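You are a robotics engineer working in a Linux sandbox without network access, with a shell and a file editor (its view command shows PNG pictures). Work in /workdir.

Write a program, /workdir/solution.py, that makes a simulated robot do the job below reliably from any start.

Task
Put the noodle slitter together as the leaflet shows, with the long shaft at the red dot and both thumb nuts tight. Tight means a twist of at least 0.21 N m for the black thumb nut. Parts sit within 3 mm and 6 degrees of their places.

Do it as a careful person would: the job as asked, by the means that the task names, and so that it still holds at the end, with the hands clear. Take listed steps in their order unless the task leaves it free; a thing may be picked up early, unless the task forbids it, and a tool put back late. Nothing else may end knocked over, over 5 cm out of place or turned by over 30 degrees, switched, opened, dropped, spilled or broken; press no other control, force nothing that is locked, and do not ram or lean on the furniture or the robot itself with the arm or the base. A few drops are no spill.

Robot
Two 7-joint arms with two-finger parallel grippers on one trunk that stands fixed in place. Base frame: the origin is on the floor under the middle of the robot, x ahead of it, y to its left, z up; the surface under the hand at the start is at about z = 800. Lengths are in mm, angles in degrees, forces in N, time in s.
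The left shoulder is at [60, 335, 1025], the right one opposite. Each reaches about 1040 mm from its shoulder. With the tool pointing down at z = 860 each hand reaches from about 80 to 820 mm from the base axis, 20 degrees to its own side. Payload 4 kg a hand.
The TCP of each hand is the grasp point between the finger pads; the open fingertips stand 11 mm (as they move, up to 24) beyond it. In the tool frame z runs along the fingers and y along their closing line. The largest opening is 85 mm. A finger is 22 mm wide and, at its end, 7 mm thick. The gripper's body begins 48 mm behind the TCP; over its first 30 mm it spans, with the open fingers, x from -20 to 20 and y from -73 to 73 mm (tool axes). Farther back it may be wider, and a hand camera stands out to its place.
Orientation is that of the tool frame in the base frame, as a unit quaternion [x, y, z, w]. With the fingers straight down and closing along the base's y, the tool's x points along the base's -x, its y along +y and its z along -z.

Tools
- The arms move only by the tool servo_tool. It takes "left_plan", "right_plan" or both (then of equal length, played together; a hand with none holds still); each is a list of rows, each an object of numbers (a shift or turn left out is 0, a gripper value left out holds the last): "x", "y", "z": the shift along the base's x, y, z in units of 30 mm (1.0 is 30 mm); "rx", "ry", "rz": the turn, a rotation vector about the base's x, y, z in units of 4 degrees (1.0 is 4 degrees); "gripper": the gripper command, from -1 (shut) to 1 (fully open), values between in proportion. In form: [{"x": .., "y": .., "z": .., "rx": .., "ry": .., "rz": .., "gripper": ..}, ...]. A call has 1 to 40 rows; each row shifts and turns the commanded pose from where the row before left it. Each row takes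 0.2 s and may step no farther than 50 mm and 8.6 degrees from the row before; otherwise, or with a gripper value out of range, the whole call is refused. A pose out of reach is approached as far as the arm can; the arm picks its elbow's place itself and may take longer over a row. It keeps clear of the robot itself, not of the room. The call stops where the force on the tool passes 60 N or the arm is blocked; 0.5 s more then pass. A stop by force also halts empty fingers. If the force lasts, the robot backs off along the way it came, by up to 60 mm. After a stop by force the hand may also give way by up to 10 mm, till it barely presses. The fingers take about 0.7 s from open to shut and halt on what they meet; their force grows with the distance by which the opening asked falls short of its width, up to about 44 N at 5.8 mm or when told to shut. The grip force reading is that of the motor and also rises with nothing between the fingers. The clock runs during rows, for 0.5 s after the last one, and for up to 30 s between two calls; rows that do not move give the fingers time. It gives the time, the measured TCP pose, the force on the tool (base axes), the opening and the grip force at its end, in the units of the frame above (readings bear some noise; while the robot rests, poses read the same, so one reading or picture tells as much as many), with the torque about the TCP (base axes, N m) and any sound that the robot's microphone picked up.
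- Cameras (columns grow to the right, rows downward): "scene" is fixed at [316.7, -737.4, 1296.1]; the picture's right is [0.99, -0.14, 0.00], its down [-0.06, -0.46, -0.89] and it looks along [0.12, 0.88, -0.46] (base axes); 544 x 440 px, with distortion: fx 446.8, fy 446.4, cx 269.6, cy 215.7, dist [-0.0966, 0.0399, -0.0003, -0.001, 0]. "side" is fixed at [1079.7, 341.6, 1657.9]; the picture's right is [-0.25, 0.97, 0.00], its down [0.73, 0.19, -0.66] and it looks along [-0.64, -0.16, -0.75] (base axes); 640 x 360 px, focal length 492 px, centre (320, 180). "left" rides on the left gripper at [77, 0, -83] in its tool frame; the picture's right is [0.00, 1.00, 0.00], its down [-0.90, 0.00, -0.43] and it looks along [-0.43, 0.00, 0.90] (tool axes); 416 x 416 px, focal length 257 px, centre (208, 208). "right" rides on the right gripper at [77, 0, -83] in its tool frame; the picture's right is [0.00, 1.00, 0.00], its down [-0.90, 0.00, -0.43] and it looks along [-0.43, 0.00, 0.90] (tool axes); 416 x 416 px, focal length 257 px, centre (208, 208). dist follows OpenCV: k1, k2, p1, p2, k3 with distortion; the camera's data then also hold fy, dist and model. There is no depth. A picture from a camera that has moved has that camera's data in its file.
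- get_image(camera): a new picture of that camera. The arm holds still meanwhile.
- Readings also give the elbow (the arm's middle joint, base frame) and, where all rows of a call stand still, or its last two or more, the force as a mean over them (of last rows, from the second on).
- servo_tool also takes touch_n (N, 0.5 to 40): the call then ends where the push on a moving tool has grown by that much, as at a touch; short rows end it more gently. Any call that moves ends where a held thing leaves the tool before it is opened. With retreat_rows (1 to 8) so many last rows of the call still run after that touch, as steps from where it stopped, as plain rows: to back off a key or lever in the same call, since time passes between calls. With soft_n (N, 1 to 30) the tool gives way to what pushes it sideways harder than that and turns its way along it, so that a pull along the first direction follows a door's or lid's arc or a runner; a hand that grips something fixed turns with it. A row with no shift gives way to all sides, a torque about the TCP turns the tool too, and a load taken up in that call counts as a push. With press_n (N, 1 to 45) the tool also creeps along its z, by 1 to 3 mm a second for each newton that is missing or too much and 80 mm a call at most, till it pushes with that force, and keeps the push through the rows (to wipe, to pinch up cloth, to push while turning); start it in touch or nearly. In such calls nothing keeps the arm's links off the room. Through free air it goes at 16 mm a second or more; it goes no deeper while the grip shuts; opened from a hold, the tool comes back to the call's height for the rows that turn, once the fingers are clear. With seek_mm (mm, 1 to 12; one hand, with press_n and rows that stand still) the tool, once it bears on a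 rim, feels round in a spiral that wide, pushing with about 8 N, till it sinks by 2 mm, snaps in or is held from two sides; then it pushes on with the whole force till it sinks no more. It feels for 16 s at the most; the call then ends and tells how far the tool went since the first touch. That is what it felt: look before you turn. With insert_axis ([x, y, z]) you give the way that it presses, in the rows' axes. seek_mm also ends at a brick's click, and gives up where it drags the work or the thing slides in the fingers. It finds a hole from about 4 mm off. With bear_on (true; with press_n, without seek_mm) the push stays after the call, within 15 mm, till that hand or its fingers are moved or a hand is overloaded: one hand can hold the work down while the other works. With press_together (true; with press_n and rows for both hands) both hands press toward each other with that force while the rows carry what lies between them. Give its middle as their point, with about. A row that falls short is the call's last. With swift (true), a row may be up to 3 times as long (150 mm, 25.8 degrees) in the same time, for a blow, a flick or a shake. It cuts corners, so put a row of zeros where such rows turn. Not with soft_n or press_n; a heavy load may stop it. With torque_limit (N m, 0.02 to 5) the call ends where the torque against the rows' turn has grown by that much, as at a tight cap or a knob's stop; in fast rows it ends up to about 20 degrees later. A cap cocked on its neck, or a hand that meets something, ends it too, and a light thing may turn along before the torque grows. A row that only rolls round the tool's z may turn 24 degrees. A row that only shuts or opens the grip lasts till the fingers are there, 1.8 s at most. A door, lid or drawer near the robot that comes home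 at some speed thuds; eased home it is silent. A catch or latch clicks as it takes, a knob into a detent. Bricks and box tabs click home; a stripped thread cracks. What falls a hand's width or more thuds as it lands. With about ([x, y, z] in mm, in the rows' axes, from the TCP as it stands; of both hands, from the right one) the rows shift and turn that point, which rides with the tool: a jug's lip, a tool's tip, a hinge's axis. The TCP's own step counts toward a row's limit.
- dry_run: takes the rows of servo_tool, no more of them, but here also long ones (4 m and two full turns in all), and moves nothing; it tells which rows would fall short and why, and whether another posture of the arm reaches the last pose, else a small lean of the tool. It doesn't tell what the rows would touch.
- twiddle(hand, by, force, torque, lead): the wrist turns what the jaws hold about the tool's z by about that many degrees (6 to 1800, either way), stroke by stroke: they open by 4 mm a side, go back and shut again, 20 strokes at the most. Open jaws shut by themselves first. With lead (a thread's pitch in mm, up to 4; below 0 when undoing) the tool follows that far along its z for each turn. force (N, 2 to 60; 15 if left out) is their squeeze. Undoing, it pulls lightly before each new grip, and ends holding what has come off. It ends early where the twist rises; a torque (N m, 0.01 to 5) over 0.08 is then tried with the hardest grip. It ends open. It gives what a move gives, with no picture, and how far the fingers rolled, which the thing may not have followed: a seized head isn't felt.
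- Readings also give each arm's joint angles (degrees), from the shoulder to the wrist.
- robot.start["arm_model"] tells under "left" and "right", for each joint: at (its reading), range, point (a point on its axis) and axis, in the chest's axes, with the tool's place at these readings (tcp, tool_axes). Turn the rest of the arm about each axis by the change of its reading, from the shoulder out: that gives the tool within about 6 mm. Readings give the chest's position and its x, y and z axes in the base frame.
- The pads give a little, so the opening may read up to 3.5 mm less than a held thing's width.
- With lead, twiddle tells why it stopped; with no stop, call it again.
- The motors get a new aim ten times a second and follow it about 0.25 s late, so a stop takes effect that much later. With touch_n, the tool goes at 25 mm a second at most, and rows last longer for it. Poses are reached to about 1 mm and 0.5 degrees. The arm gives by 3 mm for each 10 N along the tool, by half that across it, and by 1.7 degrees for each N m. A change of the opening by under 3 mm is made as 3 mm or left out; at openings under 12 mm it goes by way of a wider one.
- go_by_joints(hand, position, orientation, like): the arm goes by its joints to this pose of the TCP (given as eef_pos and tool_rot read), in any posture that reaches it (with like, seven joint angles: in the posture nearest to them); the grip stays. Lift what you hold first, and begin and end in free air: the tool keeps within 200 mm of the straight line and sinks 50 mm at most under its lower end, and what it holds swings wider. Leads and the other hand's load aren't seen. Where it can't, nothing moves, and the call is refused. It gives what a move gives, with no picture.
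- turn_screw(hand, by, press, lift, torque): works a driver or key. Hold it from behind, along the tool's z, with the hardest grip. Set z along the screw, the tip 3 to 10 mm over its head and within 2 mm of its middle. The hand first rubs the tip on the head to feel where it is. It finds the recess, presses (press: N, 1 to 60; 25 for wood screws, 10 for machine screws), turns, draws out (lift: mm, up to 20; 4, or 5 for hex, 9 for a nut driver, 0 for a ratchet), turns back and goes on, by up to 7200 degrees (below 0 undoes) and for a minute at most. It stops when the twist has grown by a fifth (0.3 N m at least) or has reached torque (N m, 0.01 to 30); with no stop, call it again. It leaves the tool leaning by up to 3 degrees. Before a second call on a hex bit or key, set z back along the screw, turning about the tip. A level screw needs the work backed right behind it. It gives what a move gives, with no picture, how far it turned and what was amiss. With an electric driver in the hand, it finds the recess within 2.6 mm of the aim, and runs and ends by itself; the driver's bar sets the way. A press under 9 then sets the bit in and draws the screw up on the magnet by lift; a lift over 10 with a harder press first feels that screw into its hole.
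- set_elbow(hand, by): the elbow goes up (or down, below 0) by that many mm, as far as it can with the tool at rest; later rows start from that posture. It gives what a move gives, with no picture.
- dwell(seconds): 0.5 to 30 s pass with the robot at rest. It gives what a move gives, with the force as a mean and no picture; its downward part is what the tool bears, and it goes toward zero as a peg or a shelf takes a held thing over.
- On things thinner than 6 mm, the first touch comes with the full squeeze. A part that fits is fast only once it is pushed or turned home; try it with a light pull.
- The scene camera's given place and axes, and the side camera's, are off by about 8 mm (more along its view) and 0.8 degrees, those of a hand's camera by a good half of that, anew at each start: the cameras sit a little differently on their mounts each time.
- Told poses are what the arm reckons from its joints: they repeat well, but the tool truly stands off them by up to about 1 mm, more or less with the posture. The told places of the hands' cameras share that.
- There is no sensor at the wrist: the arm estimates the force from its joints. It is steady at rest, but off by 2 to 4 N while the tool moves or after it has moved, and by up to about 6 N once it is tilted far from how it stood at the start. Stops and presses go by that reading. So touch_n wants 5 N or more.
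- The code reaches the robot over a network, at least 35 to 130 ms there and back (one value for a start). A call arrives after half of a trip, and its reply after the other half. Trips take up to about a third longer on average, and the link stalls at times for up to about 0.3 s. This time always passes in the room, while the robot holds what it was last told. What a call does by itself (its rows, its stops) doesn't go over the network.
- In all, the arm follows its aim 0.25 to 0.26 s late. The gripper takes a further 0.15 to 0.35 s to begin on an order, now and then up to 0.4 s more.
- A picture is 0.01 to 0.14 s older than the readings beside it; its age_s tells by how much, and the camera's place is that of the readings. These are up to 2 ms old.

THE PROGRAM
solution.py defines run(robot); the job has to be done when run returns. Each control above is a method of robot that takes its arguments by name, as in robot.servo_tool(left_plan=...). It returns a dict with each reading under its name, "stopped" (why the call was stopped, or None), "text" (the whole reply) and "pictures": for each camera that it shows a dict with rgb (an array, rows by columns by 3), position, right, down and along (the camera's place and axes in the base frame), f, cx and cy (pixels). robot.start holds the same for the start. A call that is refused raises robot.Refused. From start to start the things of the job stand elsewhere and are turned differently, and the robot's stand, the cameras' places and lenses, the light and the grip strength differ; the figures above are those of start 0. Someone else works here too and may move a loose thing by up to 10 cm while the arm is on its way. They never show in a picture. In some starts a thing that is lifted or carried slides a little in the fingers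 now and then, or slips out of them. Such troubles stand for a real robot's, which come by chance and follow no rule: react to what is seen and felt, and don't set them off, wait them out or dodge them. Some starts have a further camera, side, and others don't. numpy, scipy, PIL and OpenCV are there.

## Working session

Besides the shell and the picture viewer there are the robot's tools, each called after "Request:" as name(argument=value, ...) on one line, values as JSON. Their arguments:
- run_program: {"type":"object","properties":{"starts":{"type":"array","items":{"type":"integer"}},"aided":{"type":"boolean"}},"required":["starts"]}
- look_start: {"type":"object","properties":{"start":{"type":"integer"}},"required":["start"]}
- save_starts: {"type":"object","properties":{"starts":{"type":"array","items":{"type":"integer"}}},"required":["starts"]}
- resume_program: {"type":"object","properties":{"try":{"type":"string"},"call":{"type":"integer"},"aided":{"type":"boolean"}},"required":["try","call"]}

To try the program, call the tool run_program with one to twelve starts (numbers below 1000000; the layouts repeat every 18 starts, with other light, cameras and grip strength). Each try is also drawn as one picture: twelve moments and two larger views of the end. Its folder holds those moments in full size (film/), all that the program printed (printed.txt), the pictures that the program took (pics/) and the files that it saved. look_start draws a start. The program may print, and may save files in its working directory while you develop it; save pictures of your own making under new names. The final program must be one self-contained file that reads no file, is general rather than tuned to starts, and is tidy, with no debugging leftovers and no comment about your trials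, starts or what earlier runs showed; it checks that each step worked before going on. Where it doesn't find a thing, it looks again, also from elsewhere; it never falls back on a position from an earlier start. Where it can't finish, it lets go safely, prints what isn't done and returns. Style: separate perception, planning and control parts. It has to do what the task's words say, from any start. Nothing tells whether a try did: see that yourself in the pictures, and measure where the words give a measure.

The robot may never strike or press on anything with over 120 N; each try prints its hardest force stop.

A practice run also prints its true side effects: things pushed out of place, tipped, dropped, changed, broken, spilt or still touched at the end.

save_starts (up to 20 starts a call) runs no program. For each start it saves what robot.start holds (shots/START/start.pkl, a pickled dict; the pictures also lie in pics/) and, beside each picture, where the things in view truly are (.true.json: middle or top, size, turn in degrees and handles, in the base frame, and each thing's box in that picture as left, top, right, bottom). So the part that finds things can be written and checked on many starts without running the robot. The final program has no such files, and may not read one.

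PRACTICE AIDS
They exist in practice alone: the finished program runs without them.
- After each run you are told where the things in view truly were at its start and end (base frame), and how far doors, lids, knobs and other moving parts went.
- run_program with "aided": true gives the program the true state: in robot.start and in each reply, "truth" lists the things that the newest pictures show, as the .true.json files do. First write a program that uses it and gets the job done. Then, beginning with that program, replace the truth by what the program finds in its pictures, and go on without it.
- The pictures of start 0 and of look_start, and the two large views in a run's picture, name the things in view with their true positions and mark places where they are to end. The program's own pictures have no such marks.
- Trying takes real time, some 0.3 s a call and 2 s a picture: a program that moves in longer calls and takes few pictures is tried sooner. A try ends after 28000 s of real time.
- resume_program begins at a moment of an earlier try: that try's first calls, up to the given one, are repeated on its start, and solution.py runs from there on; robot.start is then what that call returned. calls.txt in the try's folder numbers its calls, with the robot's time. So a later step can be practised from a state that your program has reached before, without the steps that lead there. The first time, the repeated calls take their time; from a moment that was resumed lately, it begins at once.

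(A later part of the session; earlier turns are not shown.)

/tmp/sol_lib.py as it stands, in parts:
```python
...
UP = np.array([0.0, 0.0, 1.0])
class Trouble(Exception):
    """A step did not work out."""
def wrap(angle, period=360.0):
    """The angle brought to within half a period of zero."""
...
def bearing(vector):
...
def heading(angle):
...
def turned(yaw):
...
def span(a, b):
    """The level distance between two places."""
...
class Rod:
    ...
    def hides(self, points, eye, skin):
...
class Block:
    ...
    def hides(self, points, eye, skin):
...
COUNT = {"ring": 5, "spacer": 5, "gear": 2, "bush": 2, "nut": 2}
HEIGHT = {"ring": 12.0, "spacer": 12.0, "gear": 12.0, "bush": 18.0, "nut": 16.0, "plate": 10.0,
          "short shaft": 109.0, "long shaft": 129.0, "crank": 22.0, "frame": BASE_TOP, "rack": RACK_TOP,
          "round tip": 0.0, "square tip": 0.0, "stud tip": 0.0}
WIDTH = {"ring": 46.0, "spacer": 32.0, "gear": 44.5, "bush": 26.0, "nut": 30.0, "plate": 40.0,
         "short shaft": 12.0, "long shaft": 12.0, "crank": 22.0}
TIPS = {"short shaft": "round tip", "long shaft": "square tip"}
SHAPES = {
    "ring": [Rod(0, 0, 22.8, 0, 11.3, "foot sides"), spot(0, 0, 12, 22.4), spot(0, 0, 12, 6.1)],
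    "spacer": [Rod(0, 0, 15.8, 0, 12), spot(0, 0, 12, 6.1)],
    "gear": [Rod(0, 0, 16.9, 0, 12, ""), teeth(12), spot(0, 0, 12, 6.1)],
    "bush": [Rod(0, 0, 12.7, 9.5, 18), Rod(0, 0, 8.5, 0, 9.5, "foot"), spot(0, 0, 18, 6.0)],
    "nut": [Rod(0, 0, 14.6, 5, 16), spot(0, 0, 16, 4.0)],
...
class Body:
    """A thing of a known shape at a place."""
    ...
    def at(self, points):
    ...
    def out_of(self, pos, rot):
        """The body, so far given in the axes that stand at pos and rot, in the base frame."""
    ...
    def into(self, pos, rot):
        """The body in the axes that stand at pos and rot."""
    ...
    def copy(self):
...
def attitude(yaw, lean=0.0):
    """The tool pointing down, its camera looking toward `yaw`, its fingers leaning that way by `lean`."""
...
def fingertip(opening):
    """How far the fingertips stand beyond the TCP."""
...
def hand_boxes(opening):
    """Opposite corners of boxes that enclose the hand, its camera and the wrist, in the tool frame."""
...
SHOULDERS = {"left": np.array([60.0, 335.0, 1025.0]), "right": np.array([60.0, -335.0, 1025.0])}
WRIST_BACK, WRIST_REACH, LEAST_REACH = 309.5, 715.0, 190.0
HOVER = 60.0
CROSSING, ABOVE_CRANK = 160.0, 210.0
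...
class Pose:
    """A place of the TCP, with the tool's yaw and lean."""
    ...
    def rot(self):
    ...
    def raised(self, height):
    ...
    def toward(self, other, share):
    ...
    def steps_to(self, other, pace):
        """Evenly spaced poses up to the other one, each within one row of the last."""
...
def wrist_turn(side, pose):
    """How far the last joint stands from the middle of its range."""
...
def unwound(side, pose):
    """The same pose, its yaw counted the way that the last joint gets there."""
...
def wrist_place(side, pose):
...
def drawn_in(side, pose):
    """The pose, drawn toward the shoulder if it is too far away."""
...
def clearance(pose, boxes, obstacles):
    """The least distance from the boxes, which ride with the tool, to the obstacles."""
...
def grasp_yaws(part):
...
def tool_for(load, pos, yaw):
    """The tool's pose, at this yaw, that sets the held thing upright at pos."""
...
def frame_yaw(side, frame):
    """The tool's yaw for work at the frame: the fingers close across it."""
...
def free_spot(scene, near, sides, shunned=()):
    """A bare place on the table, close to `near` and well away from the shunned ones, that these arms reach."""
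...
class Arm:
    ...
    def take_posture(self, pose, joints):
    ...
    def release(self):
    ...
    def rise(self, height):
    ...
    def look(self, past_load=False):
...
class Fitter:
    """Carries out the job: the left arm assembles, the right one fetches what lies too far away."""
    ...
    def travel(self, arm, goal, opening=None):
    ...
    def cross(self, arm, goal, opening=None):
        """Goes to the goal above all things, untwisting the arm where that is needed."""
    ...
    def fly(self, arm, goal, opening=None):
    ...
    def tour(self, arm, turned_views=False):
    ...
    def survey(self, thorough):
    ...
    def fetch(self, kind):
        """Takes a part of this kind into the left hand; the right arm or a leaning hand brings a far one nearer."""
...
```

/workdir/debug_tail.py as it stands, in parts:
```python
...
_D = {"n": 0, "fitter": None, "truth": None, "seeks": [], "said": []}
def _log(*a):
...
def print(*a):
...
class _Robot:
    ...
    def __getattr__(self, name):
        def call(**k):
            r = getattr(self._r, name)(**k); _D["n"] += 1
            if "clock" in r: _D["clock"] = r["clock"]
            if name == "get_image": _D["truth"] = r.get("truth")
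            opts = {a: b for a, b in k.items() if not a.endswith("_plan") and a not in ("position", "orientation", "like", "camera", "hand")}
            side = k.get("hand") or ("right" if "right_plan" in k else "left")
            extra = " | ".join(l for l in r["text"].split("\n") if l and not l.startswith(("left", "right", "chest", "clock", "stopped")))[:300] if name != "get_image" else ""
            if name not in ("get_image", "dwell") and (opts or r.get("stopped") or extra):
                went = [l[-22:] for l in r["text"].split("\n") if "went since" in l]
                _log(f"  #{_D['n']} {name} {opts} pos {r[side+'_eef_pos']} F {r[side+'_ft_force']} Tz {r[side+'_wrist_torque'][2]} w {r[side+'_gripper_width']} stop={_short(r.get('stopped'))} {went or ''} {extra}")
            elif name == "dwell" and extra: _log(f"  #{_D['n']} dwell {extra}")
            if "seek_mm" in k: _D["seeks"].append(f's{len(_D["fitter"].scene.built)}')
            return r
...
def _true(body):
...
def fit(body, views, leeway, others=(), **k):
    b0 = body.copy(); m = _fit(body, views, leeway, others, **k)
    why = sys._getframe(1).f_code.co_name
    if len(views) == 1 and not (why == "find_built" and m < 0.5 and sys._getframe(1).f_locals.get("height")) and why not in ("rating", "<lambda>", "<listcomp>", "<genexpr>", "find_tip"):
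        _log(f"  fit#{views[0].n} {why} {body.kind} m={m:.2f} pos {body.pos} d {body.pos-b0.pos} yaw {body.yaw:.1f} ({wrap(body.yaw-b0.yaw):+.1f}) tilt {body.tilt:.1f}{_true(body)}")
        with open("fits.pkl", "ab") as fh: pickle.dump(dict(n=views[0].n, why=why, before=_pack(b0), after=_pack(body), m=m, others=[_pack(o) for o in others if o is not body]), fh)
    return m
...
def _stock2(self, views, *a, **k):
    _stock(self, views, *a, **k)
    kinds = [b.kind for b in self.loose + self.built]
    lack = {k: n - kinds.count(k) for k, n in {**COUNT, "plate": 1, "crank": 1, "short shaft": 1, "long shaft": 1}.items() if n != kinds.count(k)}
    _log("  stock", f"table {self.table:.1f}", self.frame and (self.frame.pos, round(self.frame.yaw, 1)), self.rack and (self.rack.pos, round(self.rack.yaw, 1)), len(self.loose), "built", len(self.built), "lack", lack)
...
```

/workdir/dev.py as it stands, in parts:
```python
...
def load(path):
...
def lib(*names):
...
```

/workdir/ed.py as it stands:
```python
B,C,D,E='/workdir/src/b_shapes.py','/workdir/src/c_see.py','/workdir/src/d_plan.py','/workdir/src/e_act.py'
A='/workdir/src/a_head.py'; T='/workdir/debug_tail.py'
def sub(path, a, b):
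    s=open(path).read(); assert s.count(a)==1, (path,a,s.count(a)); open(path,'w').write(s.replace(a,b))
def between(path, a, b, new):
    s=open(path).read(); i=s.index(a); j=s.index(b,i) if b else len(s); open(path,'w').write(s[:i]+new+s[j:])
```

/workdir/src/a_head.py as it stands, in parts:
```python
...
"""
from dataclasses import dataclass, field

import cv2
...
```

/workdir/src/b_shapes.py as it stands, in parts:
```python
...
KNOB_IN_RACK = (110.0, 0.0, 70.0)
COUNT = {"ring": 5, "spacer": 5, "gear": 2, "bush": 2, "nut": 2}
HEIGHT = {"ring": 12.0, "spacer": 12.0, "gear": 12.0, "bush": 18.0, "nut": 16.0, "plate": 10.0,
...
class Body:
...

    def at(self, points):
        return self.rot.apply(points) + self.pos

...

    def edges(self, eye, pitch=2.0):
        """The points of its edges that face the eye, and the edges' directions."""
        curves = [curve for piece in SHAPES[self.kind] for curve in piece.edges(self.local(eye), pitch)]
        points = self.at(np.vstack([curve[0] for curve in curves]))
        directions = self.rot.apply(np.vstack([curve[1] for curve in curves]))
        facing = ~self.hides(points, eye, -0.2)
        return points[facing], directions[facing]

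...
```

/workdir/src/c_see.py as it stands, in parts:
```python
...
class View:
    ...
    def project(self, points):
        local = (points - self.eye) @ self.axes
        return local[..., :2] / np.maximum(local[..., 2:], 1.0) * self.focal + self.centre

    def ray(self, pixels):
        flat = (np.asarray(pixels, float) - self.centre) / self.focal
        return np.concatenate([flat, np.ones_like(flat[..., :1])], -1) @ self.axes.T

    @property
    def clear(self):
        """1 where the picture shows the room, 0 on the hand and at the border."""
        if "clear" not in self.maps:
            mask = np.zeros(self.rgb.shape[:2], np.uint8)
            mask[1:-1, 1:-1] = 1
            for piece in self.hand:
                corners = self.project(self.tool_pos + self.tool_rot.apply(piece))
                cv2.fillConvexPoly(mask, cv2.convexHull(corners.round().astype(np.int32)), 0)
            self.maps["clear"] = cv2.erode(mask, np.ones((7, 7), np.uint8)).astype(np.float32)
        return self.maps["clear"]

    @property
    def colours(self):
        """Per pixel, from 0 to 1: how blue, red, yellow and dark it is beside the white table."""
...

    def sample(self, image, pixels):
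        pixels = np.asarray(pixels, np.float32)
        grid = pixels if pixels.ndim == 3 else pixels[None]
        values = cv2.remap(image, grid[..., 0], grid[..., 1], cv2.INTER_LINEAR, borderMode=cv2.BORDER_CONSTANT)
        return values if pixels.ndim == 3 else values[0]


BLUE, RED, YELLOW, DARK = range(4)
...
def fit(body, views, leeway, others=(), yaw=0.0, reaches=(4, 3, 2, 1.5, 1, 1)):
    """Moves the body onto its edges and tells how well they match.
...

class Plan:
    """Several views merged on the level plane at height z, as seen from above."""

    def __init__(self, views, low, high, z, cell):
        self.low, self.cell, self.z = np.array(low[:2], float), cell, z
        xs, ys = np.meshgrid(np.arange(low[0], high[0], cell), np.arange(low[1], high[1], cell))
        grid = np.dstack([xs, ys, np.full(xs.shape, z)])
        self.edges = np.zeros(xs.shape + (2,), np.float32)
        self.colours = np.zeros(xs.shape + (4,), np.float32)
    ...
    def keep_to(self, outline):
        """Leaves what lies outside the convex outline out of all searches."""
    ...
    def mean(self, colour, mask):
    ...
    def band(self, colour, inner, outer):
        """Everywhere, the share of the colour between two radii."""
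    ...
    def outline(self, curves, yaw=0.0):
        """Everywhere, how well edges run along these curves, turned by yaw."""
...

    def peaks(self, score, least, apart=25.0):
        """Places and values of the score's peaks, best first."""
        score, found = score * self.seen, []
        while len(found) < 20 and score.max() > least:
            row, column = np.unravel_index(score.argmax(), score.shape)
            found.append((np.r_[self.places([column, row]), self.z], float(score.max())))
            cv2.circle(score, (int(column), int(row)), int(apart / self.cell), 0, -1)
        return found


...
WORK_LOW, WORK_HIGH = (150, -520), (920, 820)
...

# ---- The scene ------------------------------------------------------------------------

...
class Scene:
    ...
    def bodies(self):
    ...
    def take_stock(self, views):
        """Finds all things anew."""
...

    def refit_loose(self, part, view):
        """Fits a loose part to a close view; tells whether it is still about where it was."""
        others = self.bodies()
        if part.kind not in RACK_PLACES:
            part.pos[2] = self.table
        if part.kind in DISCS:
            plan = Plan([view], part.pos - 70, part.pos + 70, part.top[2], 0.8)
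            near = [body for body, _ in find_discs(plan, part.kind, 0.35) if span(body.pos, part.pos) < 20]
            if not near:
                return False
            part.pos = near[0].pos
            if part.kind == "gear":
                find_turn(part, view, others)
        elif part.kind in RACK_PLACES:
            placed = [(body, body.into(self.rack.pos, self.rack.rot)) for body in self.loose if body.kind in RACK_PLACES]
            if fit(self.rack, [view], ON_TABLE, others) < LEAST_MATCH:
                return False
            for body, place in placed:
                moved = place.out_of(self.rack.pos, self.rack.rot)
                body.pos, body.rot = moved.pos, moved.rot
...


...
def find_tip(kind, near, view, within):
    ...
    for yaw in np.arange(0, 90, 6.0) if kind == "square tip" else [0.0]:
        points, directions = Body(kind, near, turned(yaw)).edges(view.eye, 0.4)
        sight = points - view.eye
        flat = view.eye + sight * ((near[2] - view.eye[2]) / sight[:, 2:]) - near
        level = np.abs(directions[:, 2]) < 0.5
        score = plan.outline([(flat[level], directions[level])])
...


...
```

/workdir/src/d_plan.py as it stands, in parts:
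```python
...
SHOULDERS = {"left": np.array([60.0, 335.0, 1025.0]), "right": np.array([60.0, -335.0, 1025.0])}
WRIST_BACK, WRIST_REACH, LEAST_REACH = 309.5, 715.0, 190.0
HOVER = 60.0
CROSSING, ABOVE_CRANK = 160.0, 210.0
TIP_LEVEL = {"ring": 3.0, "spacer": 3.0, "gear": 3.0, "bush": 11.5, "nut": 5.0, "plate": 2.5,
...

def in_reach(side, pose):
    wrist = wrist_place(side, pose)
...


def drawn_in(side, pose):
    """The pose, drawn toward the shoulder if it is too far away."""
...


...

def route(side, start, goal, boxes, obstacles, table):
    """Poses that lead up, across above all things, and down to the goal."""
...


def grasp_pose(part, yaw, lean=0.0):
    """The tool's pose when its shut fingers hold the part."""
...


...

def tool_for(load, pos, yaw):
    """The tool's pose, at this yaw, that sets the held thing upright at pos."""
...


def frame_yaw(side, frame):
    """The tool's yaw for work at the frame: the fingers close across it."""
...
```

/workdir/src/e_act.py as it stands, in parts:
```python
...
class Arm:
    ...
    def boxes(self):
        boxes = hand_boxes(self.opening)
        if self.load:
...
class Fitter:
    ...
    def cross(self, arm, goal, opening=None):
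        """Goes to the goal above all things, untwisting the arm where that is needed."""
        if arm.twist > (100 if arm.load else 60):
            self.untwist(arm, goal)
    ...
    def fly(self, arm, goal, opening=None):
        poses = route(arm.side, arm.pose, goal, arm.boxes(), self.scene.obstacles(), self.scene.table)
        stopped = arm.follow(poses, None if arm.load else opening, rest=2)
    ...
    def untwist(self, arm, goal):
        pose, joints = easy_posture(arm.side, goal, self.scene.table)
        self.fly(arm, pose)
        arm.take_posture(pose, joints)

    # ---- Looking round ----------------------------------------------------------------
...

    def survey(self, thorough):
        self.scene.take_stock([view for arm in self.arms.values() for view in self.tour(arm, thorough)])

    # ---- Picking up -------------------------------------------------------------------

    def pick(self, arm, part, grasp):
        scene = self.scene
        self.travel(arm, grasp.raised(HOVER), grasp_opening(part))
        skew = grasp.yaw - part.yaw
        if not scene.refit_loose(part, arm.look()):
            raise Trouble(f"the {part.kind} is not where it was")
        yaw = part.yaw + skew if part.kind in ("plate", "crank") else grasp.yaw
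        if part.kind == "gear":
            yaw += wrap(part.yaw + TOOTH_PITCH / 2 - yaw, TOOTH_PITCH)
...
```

```bash
cd /workdir && grep -B6 -A6 "refused" runs/015_start30/log.txt | cut -c1-200; grep -h untwist runs/015*/log.txt | cut -c1-120 | head -50; for s in 27 28 29 31 32; do grep -A7 "step 14 build\|step 15 build bush" runs/015_start$s/log.txt | head -0; done; grep -h -B7 -A2 "seek_mm" runs/015_start29/log.txt runs/015_start32/log.txt | grep -v "fit#" | cut -c1-190
```

```text
  #495 servo_tool {'press_n': 10, 'seek_mm': 2} pos [664.6, 199.6, 921.8] F [2.5, 1.9, 7.5] Tz 0.08 w 43.6 stop= ['ch: [-0.7, -1.3, -0.3]'] the left tool went since the first touch: [-0.7, -1.3, -0.3]
  #496 servo_tool {'touch_n': 8.0} pos [664.9, 199.5, 921.9] F [0.4, -0.5, 0.0] Tz -0.11 w 43.6 stop=row 3 (left hand): TOUCH  
>> Trouble with the gear: the gear stands 11 mm too high
== call 497 t=1019.7 step 12 recover 4
  #498 grip 85 -> 85.2 pos [ 330.2 -480.1 1120.4]
  #511 untwist right load=None [-15.  32. -73.  95.  31.  77.  48.] -> [-29.  12.   1.  76.  -0.  92.   1.]
>> Trouble with the gear: the robot refused: it found no way there; nothing moved
>> Stopped: the gear could not be fitted
  #528 grip 85 -> 85.2 pos [ 329.3 -480.3 1120.2]
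  #530 servo_tool {'touch_n': 8.0} pos [436.3, 199.7, 822.6] F [0.0, 0.8, 0.2] Tz -0.04 w 43.6 stop=row 10 (left hand): TOUCH  
  release gear at [  59.02 -216.71   -1.2 ]
  #532 grip 60 -> 59.5 pos [435.8 199.4 822.8]
  #534 grip 76 -> 75.6 pos [436.  200.  862.2]
  #80 untwist right load=None [-37.  25. -66.  86.  36.  63. -33.] -> [-29.  12.  -0.  76.   0.  92.   1.]
  #97 untwist left load=None [ 61.  43.  63.  75. -38.  84. -36.] -> [26. 12.  0. 76. -0. 92.  1.]
  #114 untwist right load=None [-15.  31. -72.  95.  30.  77.  48.] -> [-30.  12.  -2.  75.   0.  92.   0.]
  #131 untwist left load=None [  66.   19.   61.  102.  -17.   69. -110.] -> [20. 12.  1. 76.  0. 92.  1.]
  #158 untwist right load=None [-15.  31. -72.  95.  30.  77.  48.] -> [-29.  12.   1.  75.  -0.  93.   1.]
  #175 untwist left load=None [ 75.  28.  81. 102. -28.  75. -97.] -> [20. 12.  0. 76.  0. 92.  1.]
  #202 untwist right load=None [-15.  31. -73.  95.  30.  76.  47.] -> [-30.  12.  -1.  75.   0.  92.   1.]
  #219 untwist left load=None [ 75.  28.  80. 102. -28.  75. -98.] -> [20. 12.  1. 76. -0. 93.  1.]
  #15 untwist right load=None [-10.  25. -60.  95.  23.  74.  55.] -> [-31.  12.  -2.  75.   0.  93.   0.]
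  #351 untwist left load=None [144. -25. 106. 107.  26.  68.  44.] -> [18. 11.  1. 76. -0. 92.  1.]
  #432 untwist left load=None [-37.  23. -61. 103.  22.  67.  84.] -> [ 7. 12. -2. 76.  0. 92.  1.]
  #481 untwist left load=None [-32.  26. -70.  96.  25.  76. 152.] -> [15. 12. -3. 76.  1. 93.  0.]
  #135 untwist right load=None [-35.  23. -62.  86.  33.  62. -31.] -> [-30.  12.  -1.  76.   0.  92.   1.]
  #152 untwist left load=None [151. -50.  88.  96.  50.  88.  25.] -> [19. 11.  1. 76. -0. 92.  1.]
  #447 untwist left load=None [-132.  -42.  -77.  141.  -76.   58.   89.] -> [-14.  12.  -0.  76.   0.  92.   0.]
  #473 untwist left load=None [137. -34. 104.  99.  34.  74.  52.] -> [ 7. 12.  0. 76.  0. 92.  1.]
  #219 untwist right load=None [-35.  23. -62.  86.  33.  61. -31.] -> [-29.  12.   0.  76.   0.  92.   1.]
  #236 untwist left load=None [166. -56.  92.  79.  56.  94.  21.] -> [22. 11.  0. 76.  0. 92.  1.]
  #287 untwist left load=None [168. -48. 107.  79.  45.  86.  28.] -> [23. 11.  2. 77. -0. 92.  1.]
  #463 untwist left load=None [ -0.  51. -66.  67.  45.  88.  30.] -> [28. 12. -1. 76.  0. 92.  1.]
  #95 untwist right load=None [-35.  23. -62.  86.  33.  62. -31.] -> [-29.  12.   1.  76.  -0.  92.   1.]
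  #384 untwist right load=None [-16.  34. -77.  95.  34.  78.  44.] -> [-28.  12.   0.  76.   0.  92.   1.]
  #393 untwist left load=None [ 52.  19.  62.  89. -22.  58.  13.] -> [31. 12.  0. 76. -0. 92.  1.]
  #445 untwist right load=None [-15.  31. -73.  95.  31.  77.  47.] -> [-29.  12.   0.  76.   0.  92.   1.]
  #511 untwist right load=None [-15.  32. -73.  95.  31.  77.  48.] -> [-29.  12.   1.  76.  -0.  92.   1.]
  #536 untwist left load=None [150. -54. 100. 113.  58.  69. -54.] -> [-34.  12.   2.  76.  -0.  92.   1.]
  #131 untwist right load=None [-36.  24. -64.  86.  34.  62. -32.] -> [-29.  12.  -0.  76.  -0.  92.   1.]
  #148 untwist left load=None [145. -50.  80. 105.  49.  88.  25.] -> [19. 12.  1. 76.  0. 92.  1.]
  #208 untwist left load=None [134. -31.  92. 101.  31.  79.  51.] -> [16. 12.  3. 76. -0. 92.  1.]
  #219 untwist right load=None [-36.  23. -63.  86.  33.  61. -31.] -> [31. 11. -1. 76.  0. 92.  1.]
  #280 untwist left load=None [  66.   19.   62.  102.  -18.   69. -110.] -> [22. 12.  3. 76. -1. 93.  1.]
  #428 untwist left load=None [-23.  33. -63. 103.  32.  65.  47.] -> [19. 11. -1. 76.  0. 92.  1.]
  #117 untwist right load=None [-128.  -26. -106.   86.  -34.   64.   24.] -> [-29.  12.  -0.  75.   0.  92.   1.]
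  #215 untwist left load=None [22.  1. 60. 92. -1. 87. 38.] -> [49. 11.  4. 77. -1. 92.  2.]
  #293 untwist left load=None [33.  2. 72. 92. -2. 87. 39.] -> [50. 11. -0. 76.  0. 92.  1.]
  #363 untwist right load=None [-36.  23. -63.  86.  34.  62. -31.] -> [30. 12. -2. 76.  0. 92.  1.]
  #372 untwist left load=None [37.  1. 75. 92. -1. 87. 38.] -> [-41.  12.  -0.  75.  -0.  93.   1.]
  #447 untwist right load=None [-35.  22. -61.  86.  32.  61. -31.] -> [31. 12. -2. 76.  0. 92.  0.]
  #470 untwist left load=None [ 74.  28.  80. 102. -28.  75. -97.] -> [20. 12. -0. 76.  0. 92.  1.]
  tip#297 round tip m=0.72 off [-0.27 -0.08  0.  ] yaw 0.0
  #301 line_up in 3: err [-0.07  0.43  0.3 ] yaw -0.24 lean -0.4
  #302 servo_tool {'touch_n': 6} pos [548.6, 117.0, 939.2] F [0.3, -1.7, 0.6] Tz -0.09 w 44.5 stop=  
  #303 servo_tool {'touch_n': 8.0} pos [549.2, 116.6, 904.2] F [-0.3, -2.8, 1.7] Tz 0.06 w 44.5 stop=row 10 (left hand): TOUCH  
  #305 servo_tool {'touch_n': 8.0} pos [548.9, 116.8, 904.1] F [0.7, -1.5, 0.2] Tz 0.04 w 44.5 stop=row 3 (left hand): TOUCH  
  #307 servo_tool {'press_n': 10, 'seek_mm': 2} pos [546.7, 119.3, 894.3] F [0.5, -3.4, 3.0] Tz -0.13 w 44.5 stop=row 3 (left hand): it sank and bears again, or is held from two sides ['uch:
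  #309 servo_tool {'touch_n': 8.0} pos [548.9, 116.4, 895.0] F [-1.9, 1.5, 3.3] Tz -0.17 w 44.5 stop=  
  release ring at [-19.6    0.27  70.6 ]
--
  #388 line_up in 3: err [-0.24 -0.22  0.6 ] yaw 0.10 lean -0.2
  #389 servo_tool {'touch_n': 6} pos [549.2, 97.7, 946.1] F [0.0, 1.7, -2.5] Tz -0.19 w 39.4 stop=row 16 (left hand): TOUCH  
  #391 servo_tool {'touch_n': 8.0} pos [549.7, 97.8, 937.3] F [3.4, 1.6, -1.8] Tz -0.19 w 39.4 stop=row 7 (left hand): TOUCH  
  #393 servo_tool {'touch_n': 8.0} pos [549.4, 97.7, 936.9] F [3.9, 1.6, -0.2] Tz -0.04 w 39.4 stop=row 3 (left hand): TOUCH  
  #395 servo_tool {'press_n': 10, 'seek_mm': 2} pos [550.4, 97.7, 926.0] F [0.0, -2.1, 2.2] Tz -0.11 w 39.4 stop=row 3 (left hand): it sank and bears again, or is held from two sides ['uch: 
  #397 servo_tool {'touch_n': 8.0} pos [549.5, 97.9, 925.9] F [0.0, -1.1, 7.0] Tz -0.13 w 39.4 stop=  
  release plate at [ -0.69   0.9  101.6 ]
--
  #336 line_up in 7: err [-0.33  0.14  0.06] yaw 0.03 lean -0.1
  #337 servo_tool {'touch_n': 6} pos [461.9, 215.5, 937.8] F [-0.6, -0.9, 0.0] Tz 0.08 w 39.6 stop=  
  #338 servo_tool {'touch_n': 8.0} pos [462.0, 215.9, 930.8] F [0.2, 0.0, 0.5] Tz 0.28 w 39.6 stop=row 6 (left hand): TOUCH  
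  #340 servo_tool {'touch_n': 8.0} pos [461.7, 216.1, 929.2] F [0.5, -0.7, 1.5] Tz 0.36 w 39.6 stop=row 4 (left hand): TOUCH  
  #342 servo_tool {'press_n': 10, 'seek_mm': 2} pos [461.1, 216.2, 917.4] F [1.4, -0.5, 2.2] Tz 0.26 w 39.6 stop=row 3 (left hand): it sank and bears again, or is held from two sides ['ch: [
  #344 servo_tool {'touch_n': 8.0} pos [461.8, 215.5, 919.7] F [-1.8, 0.1, 2.5] Tz 0.1 w 39.6 stop=  
  release plate at [-0.14  0.2  97.75]
```

```bash
cd /workdir && cp -r src old/src_015 && python3 - <<'E'
from ed import *
# ---------------- planning
sub(D,'WRIST_BACK, WRIST_REACH, LEAST_REACH = 309.5, 715.0, 190.0','UPPER_ARM, FOREARM, WRIST_BACK = 421.0, 314.0, 309.5\nWRIST_REACH, LEAST_REACH = 715.0, 190.0')
sub(D,'CROSSING, ABOVE_CRANK = 160.0, 210.0','CARRYING, CROSSING, ABOVE_CRANK = 35.0, 160.0, 210.0')
between(D,'def in_reach','def drawn_in','''def wrist_angles(side, pose):
    """The roll, bend and roll of the three wrist joints, with the elbow straight up."""
    wrist = wrist_place(side, pose)
    far = np.linalg.norm(wrist)
    slant = np.arccos(np.clip((FOREARM ** 2 + far ** 2 - UPPER_ARM ** 2) / (2 * FOREARM * far), -1, 1))
    forearm = attitude(bearing(wrist) + 180, np.degrees(slant - np.arcsin(wrist[2] / far)) - 90)
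    first, bend, last = (forearm.inv() * pose.rot).as_euler("ZYZ", degrees=True)
    return wrap(first + 180), bend, wrap(last + 180)


def in_reach(side, pose):
    wrist = wrist_place(side, pose)
    if np.linalg.norm(wrist) > WRIST_REACH or np.hypot(*wrist[:2]) < LEAST_REACH:
        return False
    first, bend, last = wrist_angles(side, pose)
    return abs(first) < 110 and 20 < bend < 112 and max(abs(last), abs(wrist_turn(side, pose))) <= 155


''')
between(D,'def route(','def grasp_pose','''def hang(rot, boxes):
    """How far the boxes, which ride with the tool, reach below the TCP."""
    down = rot.inv().apply(-UP)
    return float((boxes * down).max(1).sum(1).max())


def level_way(side, start, goal, height, pace):
    ends = [drawn_in(side, pose.raised(height - pose.pos[2])) for pose in (start, goal)]
    return ends[0].steps_to(ends[1], pace)


def by_way_of(side, start, way, goal, pace):
    """Poses that lead straight up or down onto the level way, along it, and from its end to the goal."""
    onto = start.steps_to(start.raised(way[0].pos[2] - start.pos[2]), pace)
    off = goal.raised(way[-1].pos[2] - goal.pos[2]).steps_to(goal, pace)
    return [drawn_in(side, pose) for pose in onto + way + off[:-1]] + [goal]


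def route(side, start, goal, boxes, scene, carrying):
    """Poses that lead to the goal above all things; a load is kept low for as long as nothing tall is near."""
    goal, obstacles = unwound(side, goal), scene.obstacles()
    floor = scene.table + max(hang(start.toward(goal, share).rot, boxes) for share in np.linspace(0, 1, 9))
    pace, poses = 30 if carrying else 45, []
    tall = obstacles[obstacles[:, 2] > scene.table + 20]
    if carrying and clearance(start.raised(floor + CARRYING - start.pos[2]), boxes, tall) > 50:
        way = level_way(side, start, goal, floor + CARRYING, pace)
        free = list(takewhile(lambda pose: clearance(pose, boxes, tall) > 50, way))
        if len(free) == len(way):
            return by_way_of(side, start, way, goal, 25)
        if free:
            poses, start = by_way_of(side, start, free, free[-1], 25)[:-1], free[-1]
    height = max(start.pos[2], goal.pos[2], floor + CROSSING)
    while height < scene.table + 340 and any(clearance(pose, boxes, obstacles) < 12
                                             for pose in level_way(side, start, goal, height, pace)):
        height += 20
    return poses + by_way_of(side, start, level_way(side, start, goal, height, pace), goal, min(pace - 5, 30))


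''')
sub(A,'from dataclasses import dataclass, field\n','from copy import copy\nfrom dataclasses import dataclass, field\nfrom itertools import product, takewhile\n')
open(D,'a').write('''def plan_set_down(side, load, scene, near, tilt=0.0):
    """The pose that puts the load on a bare place, its axis upright or tipped by `tilt` toward the tool's yaw."""
    boxes, obstacles, tried = np.vstack([hand_boxes(60), box_round(load)]), scene.obstacles(), []
    for _ in range(4):
        tried.append(free_spot(scene, near, {side, "left"}, tried))
        rated = []
        for yaw in np.arange(0, 360, 20.0):
            pose = tool_for(load, tried[-1], yaw, tilt)
            pose = pose.raised(scene.table - load.out_of(pose.pos, pose.rot).hull()[:, 2].min())
            if in_reach(side, pose) and in_reach(side, pose.raised(HOVER)):
                room = min(clearance(pose.raised(height), boxes, obstacles) for height in (0, HOVER))
                rated.append((min(room, 25) - abs(wrist_turn(side, pose)) / 30, room, pose))
        _, room, pose = max(rated, key=lambda entry: entry[0], default=(0, 0, None))
        if room > 8:
            return pose
    raise Trouble(f"there is no room to put the {load.kind} down")


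def plan_righting(part, scene):
    """How to take up a fallen part so as to turn it upright, or onto its side if it is upside down.

    Gives the arm, its grasp, the width between the fingers and the tilt that is left; None if there is no way."""
    axis, floor, best = part.rot.apply(UP), part.hull()[:, 2].min(), None
    slight = part.tilt < (35 if part.kind in ("plate", "crank") else 6) or part.tilt > 174
    yaws = grasp_yaws(part) if slight else [bearing(axis), bearing(axis) + 180]
    least, most = (-72, 60) if part.kind in TIPS else (-56, 36)
    for (middle, width), yaw, lean in product(holds(part.kind), yaws, np.arange(-56, 37, 4.0)):
        tilt = np.degrees(np.arctan2(axis @ heading(yaw), axis[2]))
        left = 0.0 if abs(tilt) < 125 else np.copysign(90, tilt)
        if not least <= lean + tilt - left <= most:
            continue
        middle, tool = part.at(middle), attitude(yaw, lean)
        corner = 11 * abs(np.sin(np.radians(lean)))
        depth = min(4.0, (middle[2] - floor - 1.5 - corner) / np.cos(np.radians(lean)))
        pose = Pose(middle + tool.apply([0, 0, depth - fingertip(width)]), yaw, lean)
        own = part.hull()[np.linalg.norm(np.cross(part.hull() - middle, axis), axis=1) > width / 2 + 2]
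        obstacles = np.vstack([scene.obstacles(but=part)] + [own] * (part.kind == "crank"))
        for side in SHOULDERS:
            if in_reach(side, pose) and in_reach(side, pose.raised(HOVER)):
                room = min(clearance(pose.raised(height), hand_boxes(width + 14), obstacles)
                           for height in (0, HOVER / 2, HOVER))
                merit = min(room, 10) + 2 * min(depth, 1) - abs(2 * lean + tilt - left) / 40 - (side != "left")
                if room > 1 and (best is None or merit > best[0]):
                    best = merit, side, pose, width, left
    return best and best[1:]


def holds(kind):
    """The places at which the fingers can take a fallen part, in its own axes, and its width there."""
    if kind == "crank":
        return [((0, 0, 9), WIDTH[kind]), ((60, 0, 38), 18.4)]
    if kind in TIPS:
        return [((0, 0, z), WIDTH[kind]) for z in (62, 78, 92)]
    return [((0, 0, {"bush": 13.5, "nut": 10.5}.get(kind, HEIGHT[kind] / 2)), WIDTH[kind])]


def viewpoints(near, table):
    """The arm that best looks at a place from all round, and its poses for that."""
    rounds = {side: [Pose(np.r_[near[:2], table + ABOVE_CRANK - 20] - 70 * heading(yaw), yaw)
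                     for yaw in bearing(near - shoulder) + np.array([50, 135, 225, 310])]
              for side, shoulder in SHOULDERS.items()}
    side = min(SHOULDERS, key=lambda side: abs(span(near, SHOULDERS[side]) - 450) - 80 * (side == "left"))
    return side, [drawn_in(side, pose) for pose in rounds[side]]


''')
between(D,'def tool_for','def frame_yaw','''def tool_for(load, pos, yaw, tilt=0.0):
    """The tool's pose, at this yaw, that sets the held thing at pos, upright or tipped toward the yaw."""
    axis = load.rot.apply(UP)
    lean = wrap(float(np.degrees(np.arctan2(-axis[0], -axis[2]))) - tilt)
    return Pose(pos - attitude(yaw, lean).apply(load.pos), yaw, lean)


def box_round(body):
    hull = body.hull()
    return np.array([(hull.min(0), hull.max(0))])


''')
E
cat > /tmp/t.py <<'E'
import sys; sys.path.insert(0,'/workdir')
from dev import *
S=lib()
for side,pos,yaw,lean in [('left',[402.7,221.9,1102.1],0,0),('right',[359.4,-110.4,1151.5],0,0),('left',[500,335,830],180,0),('left',[500,335,830],180,-30),('left',[500,335,830],270,-50),('left',[500,335,830],200,30)]:
    p=S.Pose(np.array(pos,float),yaw,lean); print(np.array(S.wrist_angles(side,p)),round(S.wrist_turn(side,p)))
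b=S.Body('short shaft',np.array([500,300,806.]),Rot.from_euler('y',90,degrees=True))
for yaw,lean in((0,-30),(180,20)):
    p=S.Pose(np.array([560,300,830.]),yaw,lean); l=b.into(p.pos,p.rot); q=S.tool_for(l,np.zeros(3),40); print(q.lean,l.out_of(q.pos,q.rot).tilt); q=S.tool_for(l,np.zeros(3),40,20); print(q.lean,l.out_of(q.pos,q.rot).rot.apply([0,0,1]))
E
python3 /tmp/t.py
```

```text
[  0.    84.22 161.74] -162
[   0.     93.55 -143.12] 143
[ 0.   41.24  0.  ] 0
[-180.     13.14 -180.  ] 0
[  45.71   70.4  -148.95] 90
[ -7.4   83.34 -12.05] 20
60.0 0.0
40.0 [0.26 0.22 0.94]
-70.0 0.0
-90.0 [0.26 0.22 0.94]
```

```bash
cd /workdir && python3 - <<'E'
from ed import *
sub(D,'20 < bend < 112','12 < bend < 112')
# ---------------- perception
sub(B,'''    def edges(self, eye, pitch=2.0):''','''    def holds(self, points):
        """Which of the points lie well inside it."""
        return self.hides(points, points + 1e-3 * UP, -2.0)

    def edges(self, eye, pitch=2.0):''')
sub(C,'''    def sample(self, image, pixels):''','''    def without(self, hulls):
        """The same view, with these convex things left out of what it shows."""
        ahead = [hull[(hull - self.eye) @ self.axes[:, 2] > 30] for hull in hulls]
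        view = copy(self)
        view.hand = self.hand + [self.tool_rot.inv().apply(hull - self.tool_pos) for hull in ahead if len(hull) > 2]
        view.maps = {"colours": self.colours}
        return view

    def sample(self, image, pixels):''')
sub(C,'''    def peaks(self, score, least, apart=25.0):''','''    def likeness(self, body, eye):
        """Everywhere, how well edges run as the body's would from this eye, were its middle seen there."""
        points, directions = body.edges(eye, 1.0)
        ends = [points, points + 0.1 * directions, body.middle[None]]
        flat, ahead, middle = (onto_level(end, eye, self.z) for end in ends)
        return self.outline([(flat - middle, ahead - flat)])

    def peaks(self, score, least, apart=25.0):''')
sub(C,'''class Plan:''','''def onto_level(points, eye, z):
    """Where the lines from the eye through the points meet the level plane at height z."""
    sight = points - eye
    return eye + sight * ((z - eye[2]) / sight[..., 2:])


class Plan:''')
sub(B,'''    def at(self, points):''','''    @property
    def middle(self):
        return self.at((0, 0, HEIGHT[self.kind] / 2))

    def at(self, points):''')
between(C,'        points, directions = Body(kind, near, turned(yaw)).edges','        level = np.abs','''        points, directions = Body(kind, near, turned(yaw)).edges(view.eye, 0.4)
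        flat = onto_level(points, view.eye, near[2]) - near
''')
sub(C,'''# ---- The scene ---''','''# ---- Fallen parts ---------------------------------------------------------------------

COLOUR = {"spacer": BLUE, "gear": RED, "bush": YELLOW, "nut": DARK}


def fallen_turns(kind):
    """Attitudes in which a fallen part may lie, close enough together for a search."""
    if kind == "crank":
        rests = [(0, 11), (90, 0), (-90, 0), (0, 151)]
        return [Rotation.from_euler("xyz", [*rest, yaw], degrees=True) for rest in rests for yaw in range(0, 360, 8)]
    if kind == "plate":
        tilts, step = (0, 8, 16), 5
    elif kind in TIPS:
        tilts, step = (0, 50, 60, 70, 77, 84, 90), 5
    else:
        tilts, step = range(0, 181 if kind in ("bush", "nut") else 91, 15), 15
    counts = [72 if kind == "plate" else max(1, round(360 * np.sin(np.radians(tilt)) / step)) for tilt in tilts]
    return [Rotation.from_euler("yz", [tilt, 360 * k / count], degrees=True)
            for tilt, count in zip(tilts, counts) for k in range(count)]


def about_middle(kind, middle, rot):
    return Body(kind, middle - rot.apply((0, 0, HEIGHT[kind] / 2)), rot)


def stray_candidates(kind, views, near, table):
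    """For each attitude the place near this one at which the part fits all views best; the best ones first."""
    radius, steps = 50 + HEIGHT[kind] / 4, np.arange(-1, 1, 0.025)
    plans = [Plan([view], near - radius - 90, near + radius + 90, table + 12, 1.25) for view in views]
    for plan in plans:
        plan.edges = cv2.GaussianBlur(plan.edges, (0, 0), 1.0)
    shifts = np.stack(np.meshgrid(radius * steps, radius * steps, np.arange(0, 30, 3.0)), -1).reshape(len(steps), -1, 3)
    found = []
    for rot in fallen_turns(kind):
        body = about_middle(kind, np.r_[near[:2], 0], rot)
        body.pos[2] += table - body.hull()[:, 2].min()
        middles, score = body.middle + shifts, -0.001 * shifts[..., 2]
        for view, plan in zip(views, plans):
            likeness = plan.likeness(body, view.eye)
            if kind in COLOUR:
                likeness += 0.2 * plan.band(COLOUR[kind], 0, WIDTH[kind] / 2)
            score = score + view.sample(likeness, (onto_level(middles, view.eye, plan.z)[..., :2] - plan.low) / plan.cell) / len(views)
        best = np.unravel_index(score.argmax(), score.shape)
        found.append((score[best], about_middle(kind, middles[best], rot)))
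    return [body for _, body in sorted(found, key=lambda pair: -pair[0])]


# ---- The scene ---''')
sub(C,'''    def refit_loose(self''','''    def lacking(self):
        """The kinds of which fewer parts are known than the leaflet needs."""
        known = [part.kind for part in self.loose + self.built]
        return [kind for kind, count in COUNT.items() for _ in range(count - known.count(kind))]

    def hulls(self, bodies):
        return [body.at(hull) for body in bodies for piece in SHAPES[body.kind] if len(hull := piece.hull())]

    def unexplained(self, views):
        """Places at which the views show something on the table that is none of the known things."""
        views = [view.without(self.hulls(self.bodies()) + [self.leaflet]) for view in views]
        plan = Plan(views, WORK_LOW, WORK_HIGH, self.table + 6, 2.0).keep_to(self.outline)
        inside = cv2.erode(plan.seen.astype(np.uint8), np.ones((3, 3), np.uint8))
        busy = (np.linalg.norm(plan.edges, axis=2) + plan.colours.max(2)) * inside
        return plan.peaks(cv2.GaussianBlur(busy, (0, 0), 5), 0.08, 70)

    def find_stray(self, kind, views, near):
        """A part of this kind in any pose close to `near`, and how well it matches."""
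        others = self.bodies()
        bare = [view.without(self.hulls(self.loose)) for view in views]
        rated = []
        for body in stray_candidates(kind, bare, near, self.table)[:12]:
            ways = [body]
            if kind in (*TIPS, "bush", "nut"):
                ways.append(about_middle(kind, body.middle, body.rot * Rotation.from_euler("x", np.pi)))
            for way in ways:
                score = fit(way, views, (3, 3, 3, 5, 5, 5), others)
                hull = way.hull()
                if hull[:, 2].min() > self.table - 3 and not any(other.holds(hull).mean() > 0.1 for other in others):
                    rated.append((score, way))
        return max(rated, key=lambda pair: pair[0], default=(0.0, None))

    def refit_loose(self''')
sub(B,'COUNT = {"ring": 5, "spacer": 5, "gear": 2, "bush": 2, "nut": 2}','''COUNT = {"short shaft": 1, "long shaft": 1, "ring": 5, "spacer": 5, "gear": 2, "plate": 1, "bush": 2, "nut": 2,
         "crank": 1}''')
# ---------------- control bits needed for the experiment
sub(E,'route(arm.side, arm.pose, goal, arm.boxes(), self.scene.obstacles(), self.scene.table)','route(arm.side, arm.pose, goal, arm.boxes(), self.scene, bool(arm.load))')
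between(E,'        boxes = hand_boxes(self.opening)','    def call(','''        return np.vstack([hand_boxes(self.opening)] + ([box_round(self.load)] if self.load else []))

''')
sub(E,'if arm.twist > (100 if arm.load else 60):','if arm.twist > (110 if arm.load else 80):')
sub(E,'''        self.fly(arm, pose)
        arm.take_posture(pose, joints)
''','''        self.fly(arm, pose)
        arm.take_posture(pose, joints)
''')
sub(E,'''    def survey(self, thorough):
        self.scene.take_stock([view for arm in self.arms.values() for view in self.tour(arm, thorough)])
''','''    def survey(self, thorough):
        views = [view for arm in self.arms.values() for view in self.tour(arm, thorough)]
        self.scene.take_stock(views)
        return views

    def look_round(self, near):
        side, poses = viewpoints(near, self.scene.table)
        views = []
        for pose in poses:
            self.travel(self.arms[side], pose, 85)
            views.append(self.arms[side].look())
        return views
''')
sub(T,'''{**COUNT, "plate": 1, "crank": 1, "short shaft": 1, "long shaft": 1}''','COUNT')
sub(T,'''if len(views) == 1 and not (why''','''if len(views) == 1 and why != "find_stray" and not (why''')
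E
cat > x_drop.py <<'E'
def _assemble(self):
    """practice only: drop parts on purpose and photograph where they land"""
    arm, scene = self.arm, self.scene
    rng = np.random.default_rng(int(scene.frame.pos[0] * 10) % 1000)
    for kind in ("short shaft", "long shaft", "crank", "ring", "spacer", "gear", "bush", "nut", "plate"):
        try:
            self.fetch(kind)
            onframe = rng.random() < 0.3 and kind not in ("plate",)
            spot = free_spot(scene, scene.frame.pos + [-60, 0, 0], ["left"], _D.setdefault("spots", [])[-1:])
            yaw, tilt, z = bearing(spot - SHOULDERS["left"]) + 180 + rng.uniform(-90, 90), rng.uniform(25, 50), rng.uniform(40, 110)
            if onframe: spot, yaw, tilt, z = scene.frame.at((rng.uniform(-60, 60), rng.choice([-1, 1]) * rng.uniform(32, 50), 0)), frame_yaw("left", scene.frame), 10, 150
            _D["spots"].append(spot)
            self.travel(arm, tool_for(arm.load, spot + z * UP, yaw, tilt if kind != "plate" else 10))
            arm.release(); arm.call("dwell", seconds=2); arm.rise(60)
            _log("DROP", kind, _D["n"], spot, onframe)
            scene.loose, keep = [], scene.loose
            views = self.tour(arm); scene.loose = keep
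            T = _D["truth"]; near = spot
            places = [p for p, s in scene.unexplained(views)]
            old = _D.setdefault("old", [])
            places = [p for p in places if all(span(p, o) > 45 for o in old)]
            _log("PLACES", [(p[:2].round().tolist(), round(s, 2)) for p, s in scene.unexplained(views)])
            if places: near = min(places, key=lambda p: span(p, spot))
            if span(near, spot) > 200: near = spot
            views = self.look_round(near)
            m, body = scene.find_stray(kind, views, near)
            _log("STRAY", kind, _D["n"], near.round().tolist(), round(m, 2), body and (body.middle, round(body.tilt), _true(body)))
            old.append(near)
            if body: _D.setdefault("strays", []).append(body); scene.loose.append(Body(body.kind, body.pos, body.rot)); scene.loose[-1].dropped = True
        except Trouble as t:
            _log("trouble", kind, t); arm.release()
_fetch = Fitter.fetch
Fitter.assemble = _assemble
E
python3 build.py dev x_drop.py && python3 -c "import solution"
```

```text
(no output)
```

Request:
run_program(starts=[34,35,36], aided=true)

```text
start 34: the program ran to its end; ended at 976 s after 344 calls; force stops 0; side effects: none; picture: runs/016_start34/film.png
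truly, at the start (base frame, mm): slitter frame middle [452.0, 132.0, 865.0], turned -92.0 degrees; short shaft middle [594.0, 480.0, 861.0], turned -89.0 degrees; long shaft middle [595.0, 430.0, 871.0], turned -89.0 degrees; steel slitting ring middle [346.0, -7.0, 806.0], turned 100.0 degrees; blue spacer middle [405.0, -176.0, 806.0], turned -71.0 degrees; steel slitting ring middle [261.0, 432.0, 806.0], turned 105.0 degrees; blue spacer middle [337.0, -271.0, 806.0], turned -37.0 degrees; steel slitting ring middle [452.0, 403.0, 806.0], turned 42.0 degrees; blue spacer middle [273.0, -147.0, 806.0], turned -152.0 degrees; steel slitting ring middle [701.0, 491.0, 806.0], turned -43.0 degrees; blue spacer middle [371.0, -341.0, 806.0], turned -55.0 degrees; steel slitting ring middle [340.0, 356.0, 806.0], turned 106.0 degrees; blue spacer middle [334.0, 166.0, 806.0], turned 83.0 degrees; red gear middle [555.0, 237.0, 806.0], turned 98.0 degrees; red gear middle [374.0, -92.0, 806.0], turned -99.0 degrees; bearing plate middle [564.0, -33.0, 805.0], turned 99.0 degrees
truly, at the end (base frame, mm): 
#343 Not fitted: short shaft, long shaft, ring, spacer, ring, spacer, ring, spacer, ring, spacer, ring, spacer, gea
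END calls 343 t 976.2 pecks [] untwists 13

start 35: the program ran to its end; ended at 861 s after 305 calls; force stops 0; side effects: cassette idler on the floor; picture: runs/016_start35/film.png
truly, at the start (base frame, mm): slitter frame middle [522.0, 175.0, 865.0], turned -89.0 degrees; short shaft middle [614.0, 449.0, 861.0], turned -87.0 degrees; long shaft middle [617.0, 399.0, 871.0], turned -87.0 degrees; steel slitting ring middle [524.0, 345.0, 806.0], turned -113.0 degrees; blue spacer middle [656.0, -239.0, 806.0], turned -140.0 degrees; steel slitting ring middle [680.0, 570.0, 806.0], turned -161.0 degrees; blue spacer middle [476.0, 7.0, 806.0], turned -99.0 degrees; steel slitting ring middle [488.0, 535.0, 806.0], turned 22.0 degrees; blue spacer middle [676.0, -24.0, 806.0], turned 43.0 degrees; steel slitting ring middle [596.0, -37.0, 806.0], turned 104.0 degrees; blue spacer middle [421.0, 172.0, 806.0], turned 16.0 degrees; steel slitting ring middle [654.0, 112.0, 806.0], turned 110.0 degrees; blue spacer middle [404.0, -141.0, 806.0], turned -98.0 degrees; red gear middle [493.0, -62.0, 806.0], turned 27.0 degrees; red gear middle [734.0, -140.0, 806.0], turned 165.0 degrees; bearing plate middle [553.0, -165.0, 805.0], turned -171.0 degrees
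truly, at the end (base frame, mm): 
#305 Not fitted: short shaft, long shaft, ring, spacer, ring, spacer, ring, spacer, ring, spacer, ring, spacer, gea
END calls 305 t 861.4 pecks [] untwists 10

start 36: the program ran to its end; ended at 816 s after 284 calls; force stops 0; side effects: none; picture: runs/016_start36/film.png
truly, at the start (base frame, mm): slitter frame middle [541.0, 163.0, 865.0], turned -45.0 degrees; short shaft middle [582.0, 546.0, 861.0], turned -71.0 degrees; long shaft middle [598.0, 498.0, 871.0], turned -71.0 degrees; steel slitting ring middle [489.0, 529.0, 806.0], turned 142.0 degrees; blue spacer middle [708.0, -89.0, 806.0], turned 47.0 degrees; steel slitting ring middle [368.0, 583.0, 806.0], turned 44.0 degrees; blue spacer middle [391.0, 139.0, 806.0], turned 16.0 degrees; steel slitting ring middle [313.0, 341.0, 806.0], turned -176.0 degrees; blue spacer middle [522.0, -183.0, 806.0], turned -134.0 degrees; steel slitting ring middle [394.0, 57.0, 806.0], turned 100.0 degrees; blue spacer middle [339.0, -236.0, 806.0], turned 144.0 degrees; steel slitting ring middle [560.0, 628.0, 806.0], turned 157.0 degrees; blue spacer middle [317.0, 178.0, 806.0], turned 18.0 degrees; red gear middle [362.0, -84.0, 806.0], turned -10.0 degrees; red gear middle [406.0, -276.0, 806.0], turned -110.0 degrees; bearing plate middle [542.0, -47.0, 805.0], turned 92.0 degrees
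truly, at the end (base frame, mm): slitter frame middle [541.0, 163.0, 865.0], turned -45.0 degrees; short shaft middle [458.0, 141.0, 806.0], turned 71.0 degrees; long shaft middle [402.0, 313.0, 806.0], turned 136.0 degrees; steel slitting ring middle [489.0, 529.0, 806.0], turned 142.0 degrees; blue spacer middle [708.0, -89.0, 806.0], turned 47.0 degrees; steel slitting ring middle [368.0, 583.0, 806.0], turned 44.0 degrees; blue spacer middle [340.0, 165.0, 806.0], turned 44.0 degrees; steel slitting ring middle [313.0, 341.0, 806.0], turned -176.0 degrees; blue spacer middle [522.0, -183.0, 806.0], turned -134.0 degrees; steel slitting ring middle [573.0, 325.0, 806.0], turned 95.0 degrees; blue spacer middle [339.0, -236.0, 806.0], turned 144.0 degrees; steel slitting ring middle [560.0, 628.0, 806.0], turned 157.0 degrees; blue spacer middle [293.0, 190.0, 806.0], turned -3.0 degrees; red gear middle [318.0, -49.0, 806.0], turned -36.0 degrees; red gear middle [406.0, -276.0, 806.0], turned -110.0 degrees; bearing plate middle [474.0, 16.0, 805.0], turned 100.0 degrees
#284 Not fitted: short shaft, long shaft, ring, spacer, ring, spacer, ring, spacer, ring, spacer, ring, spacer, gea
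END calls 284 t 816.3 pecks [] untwists 10
```

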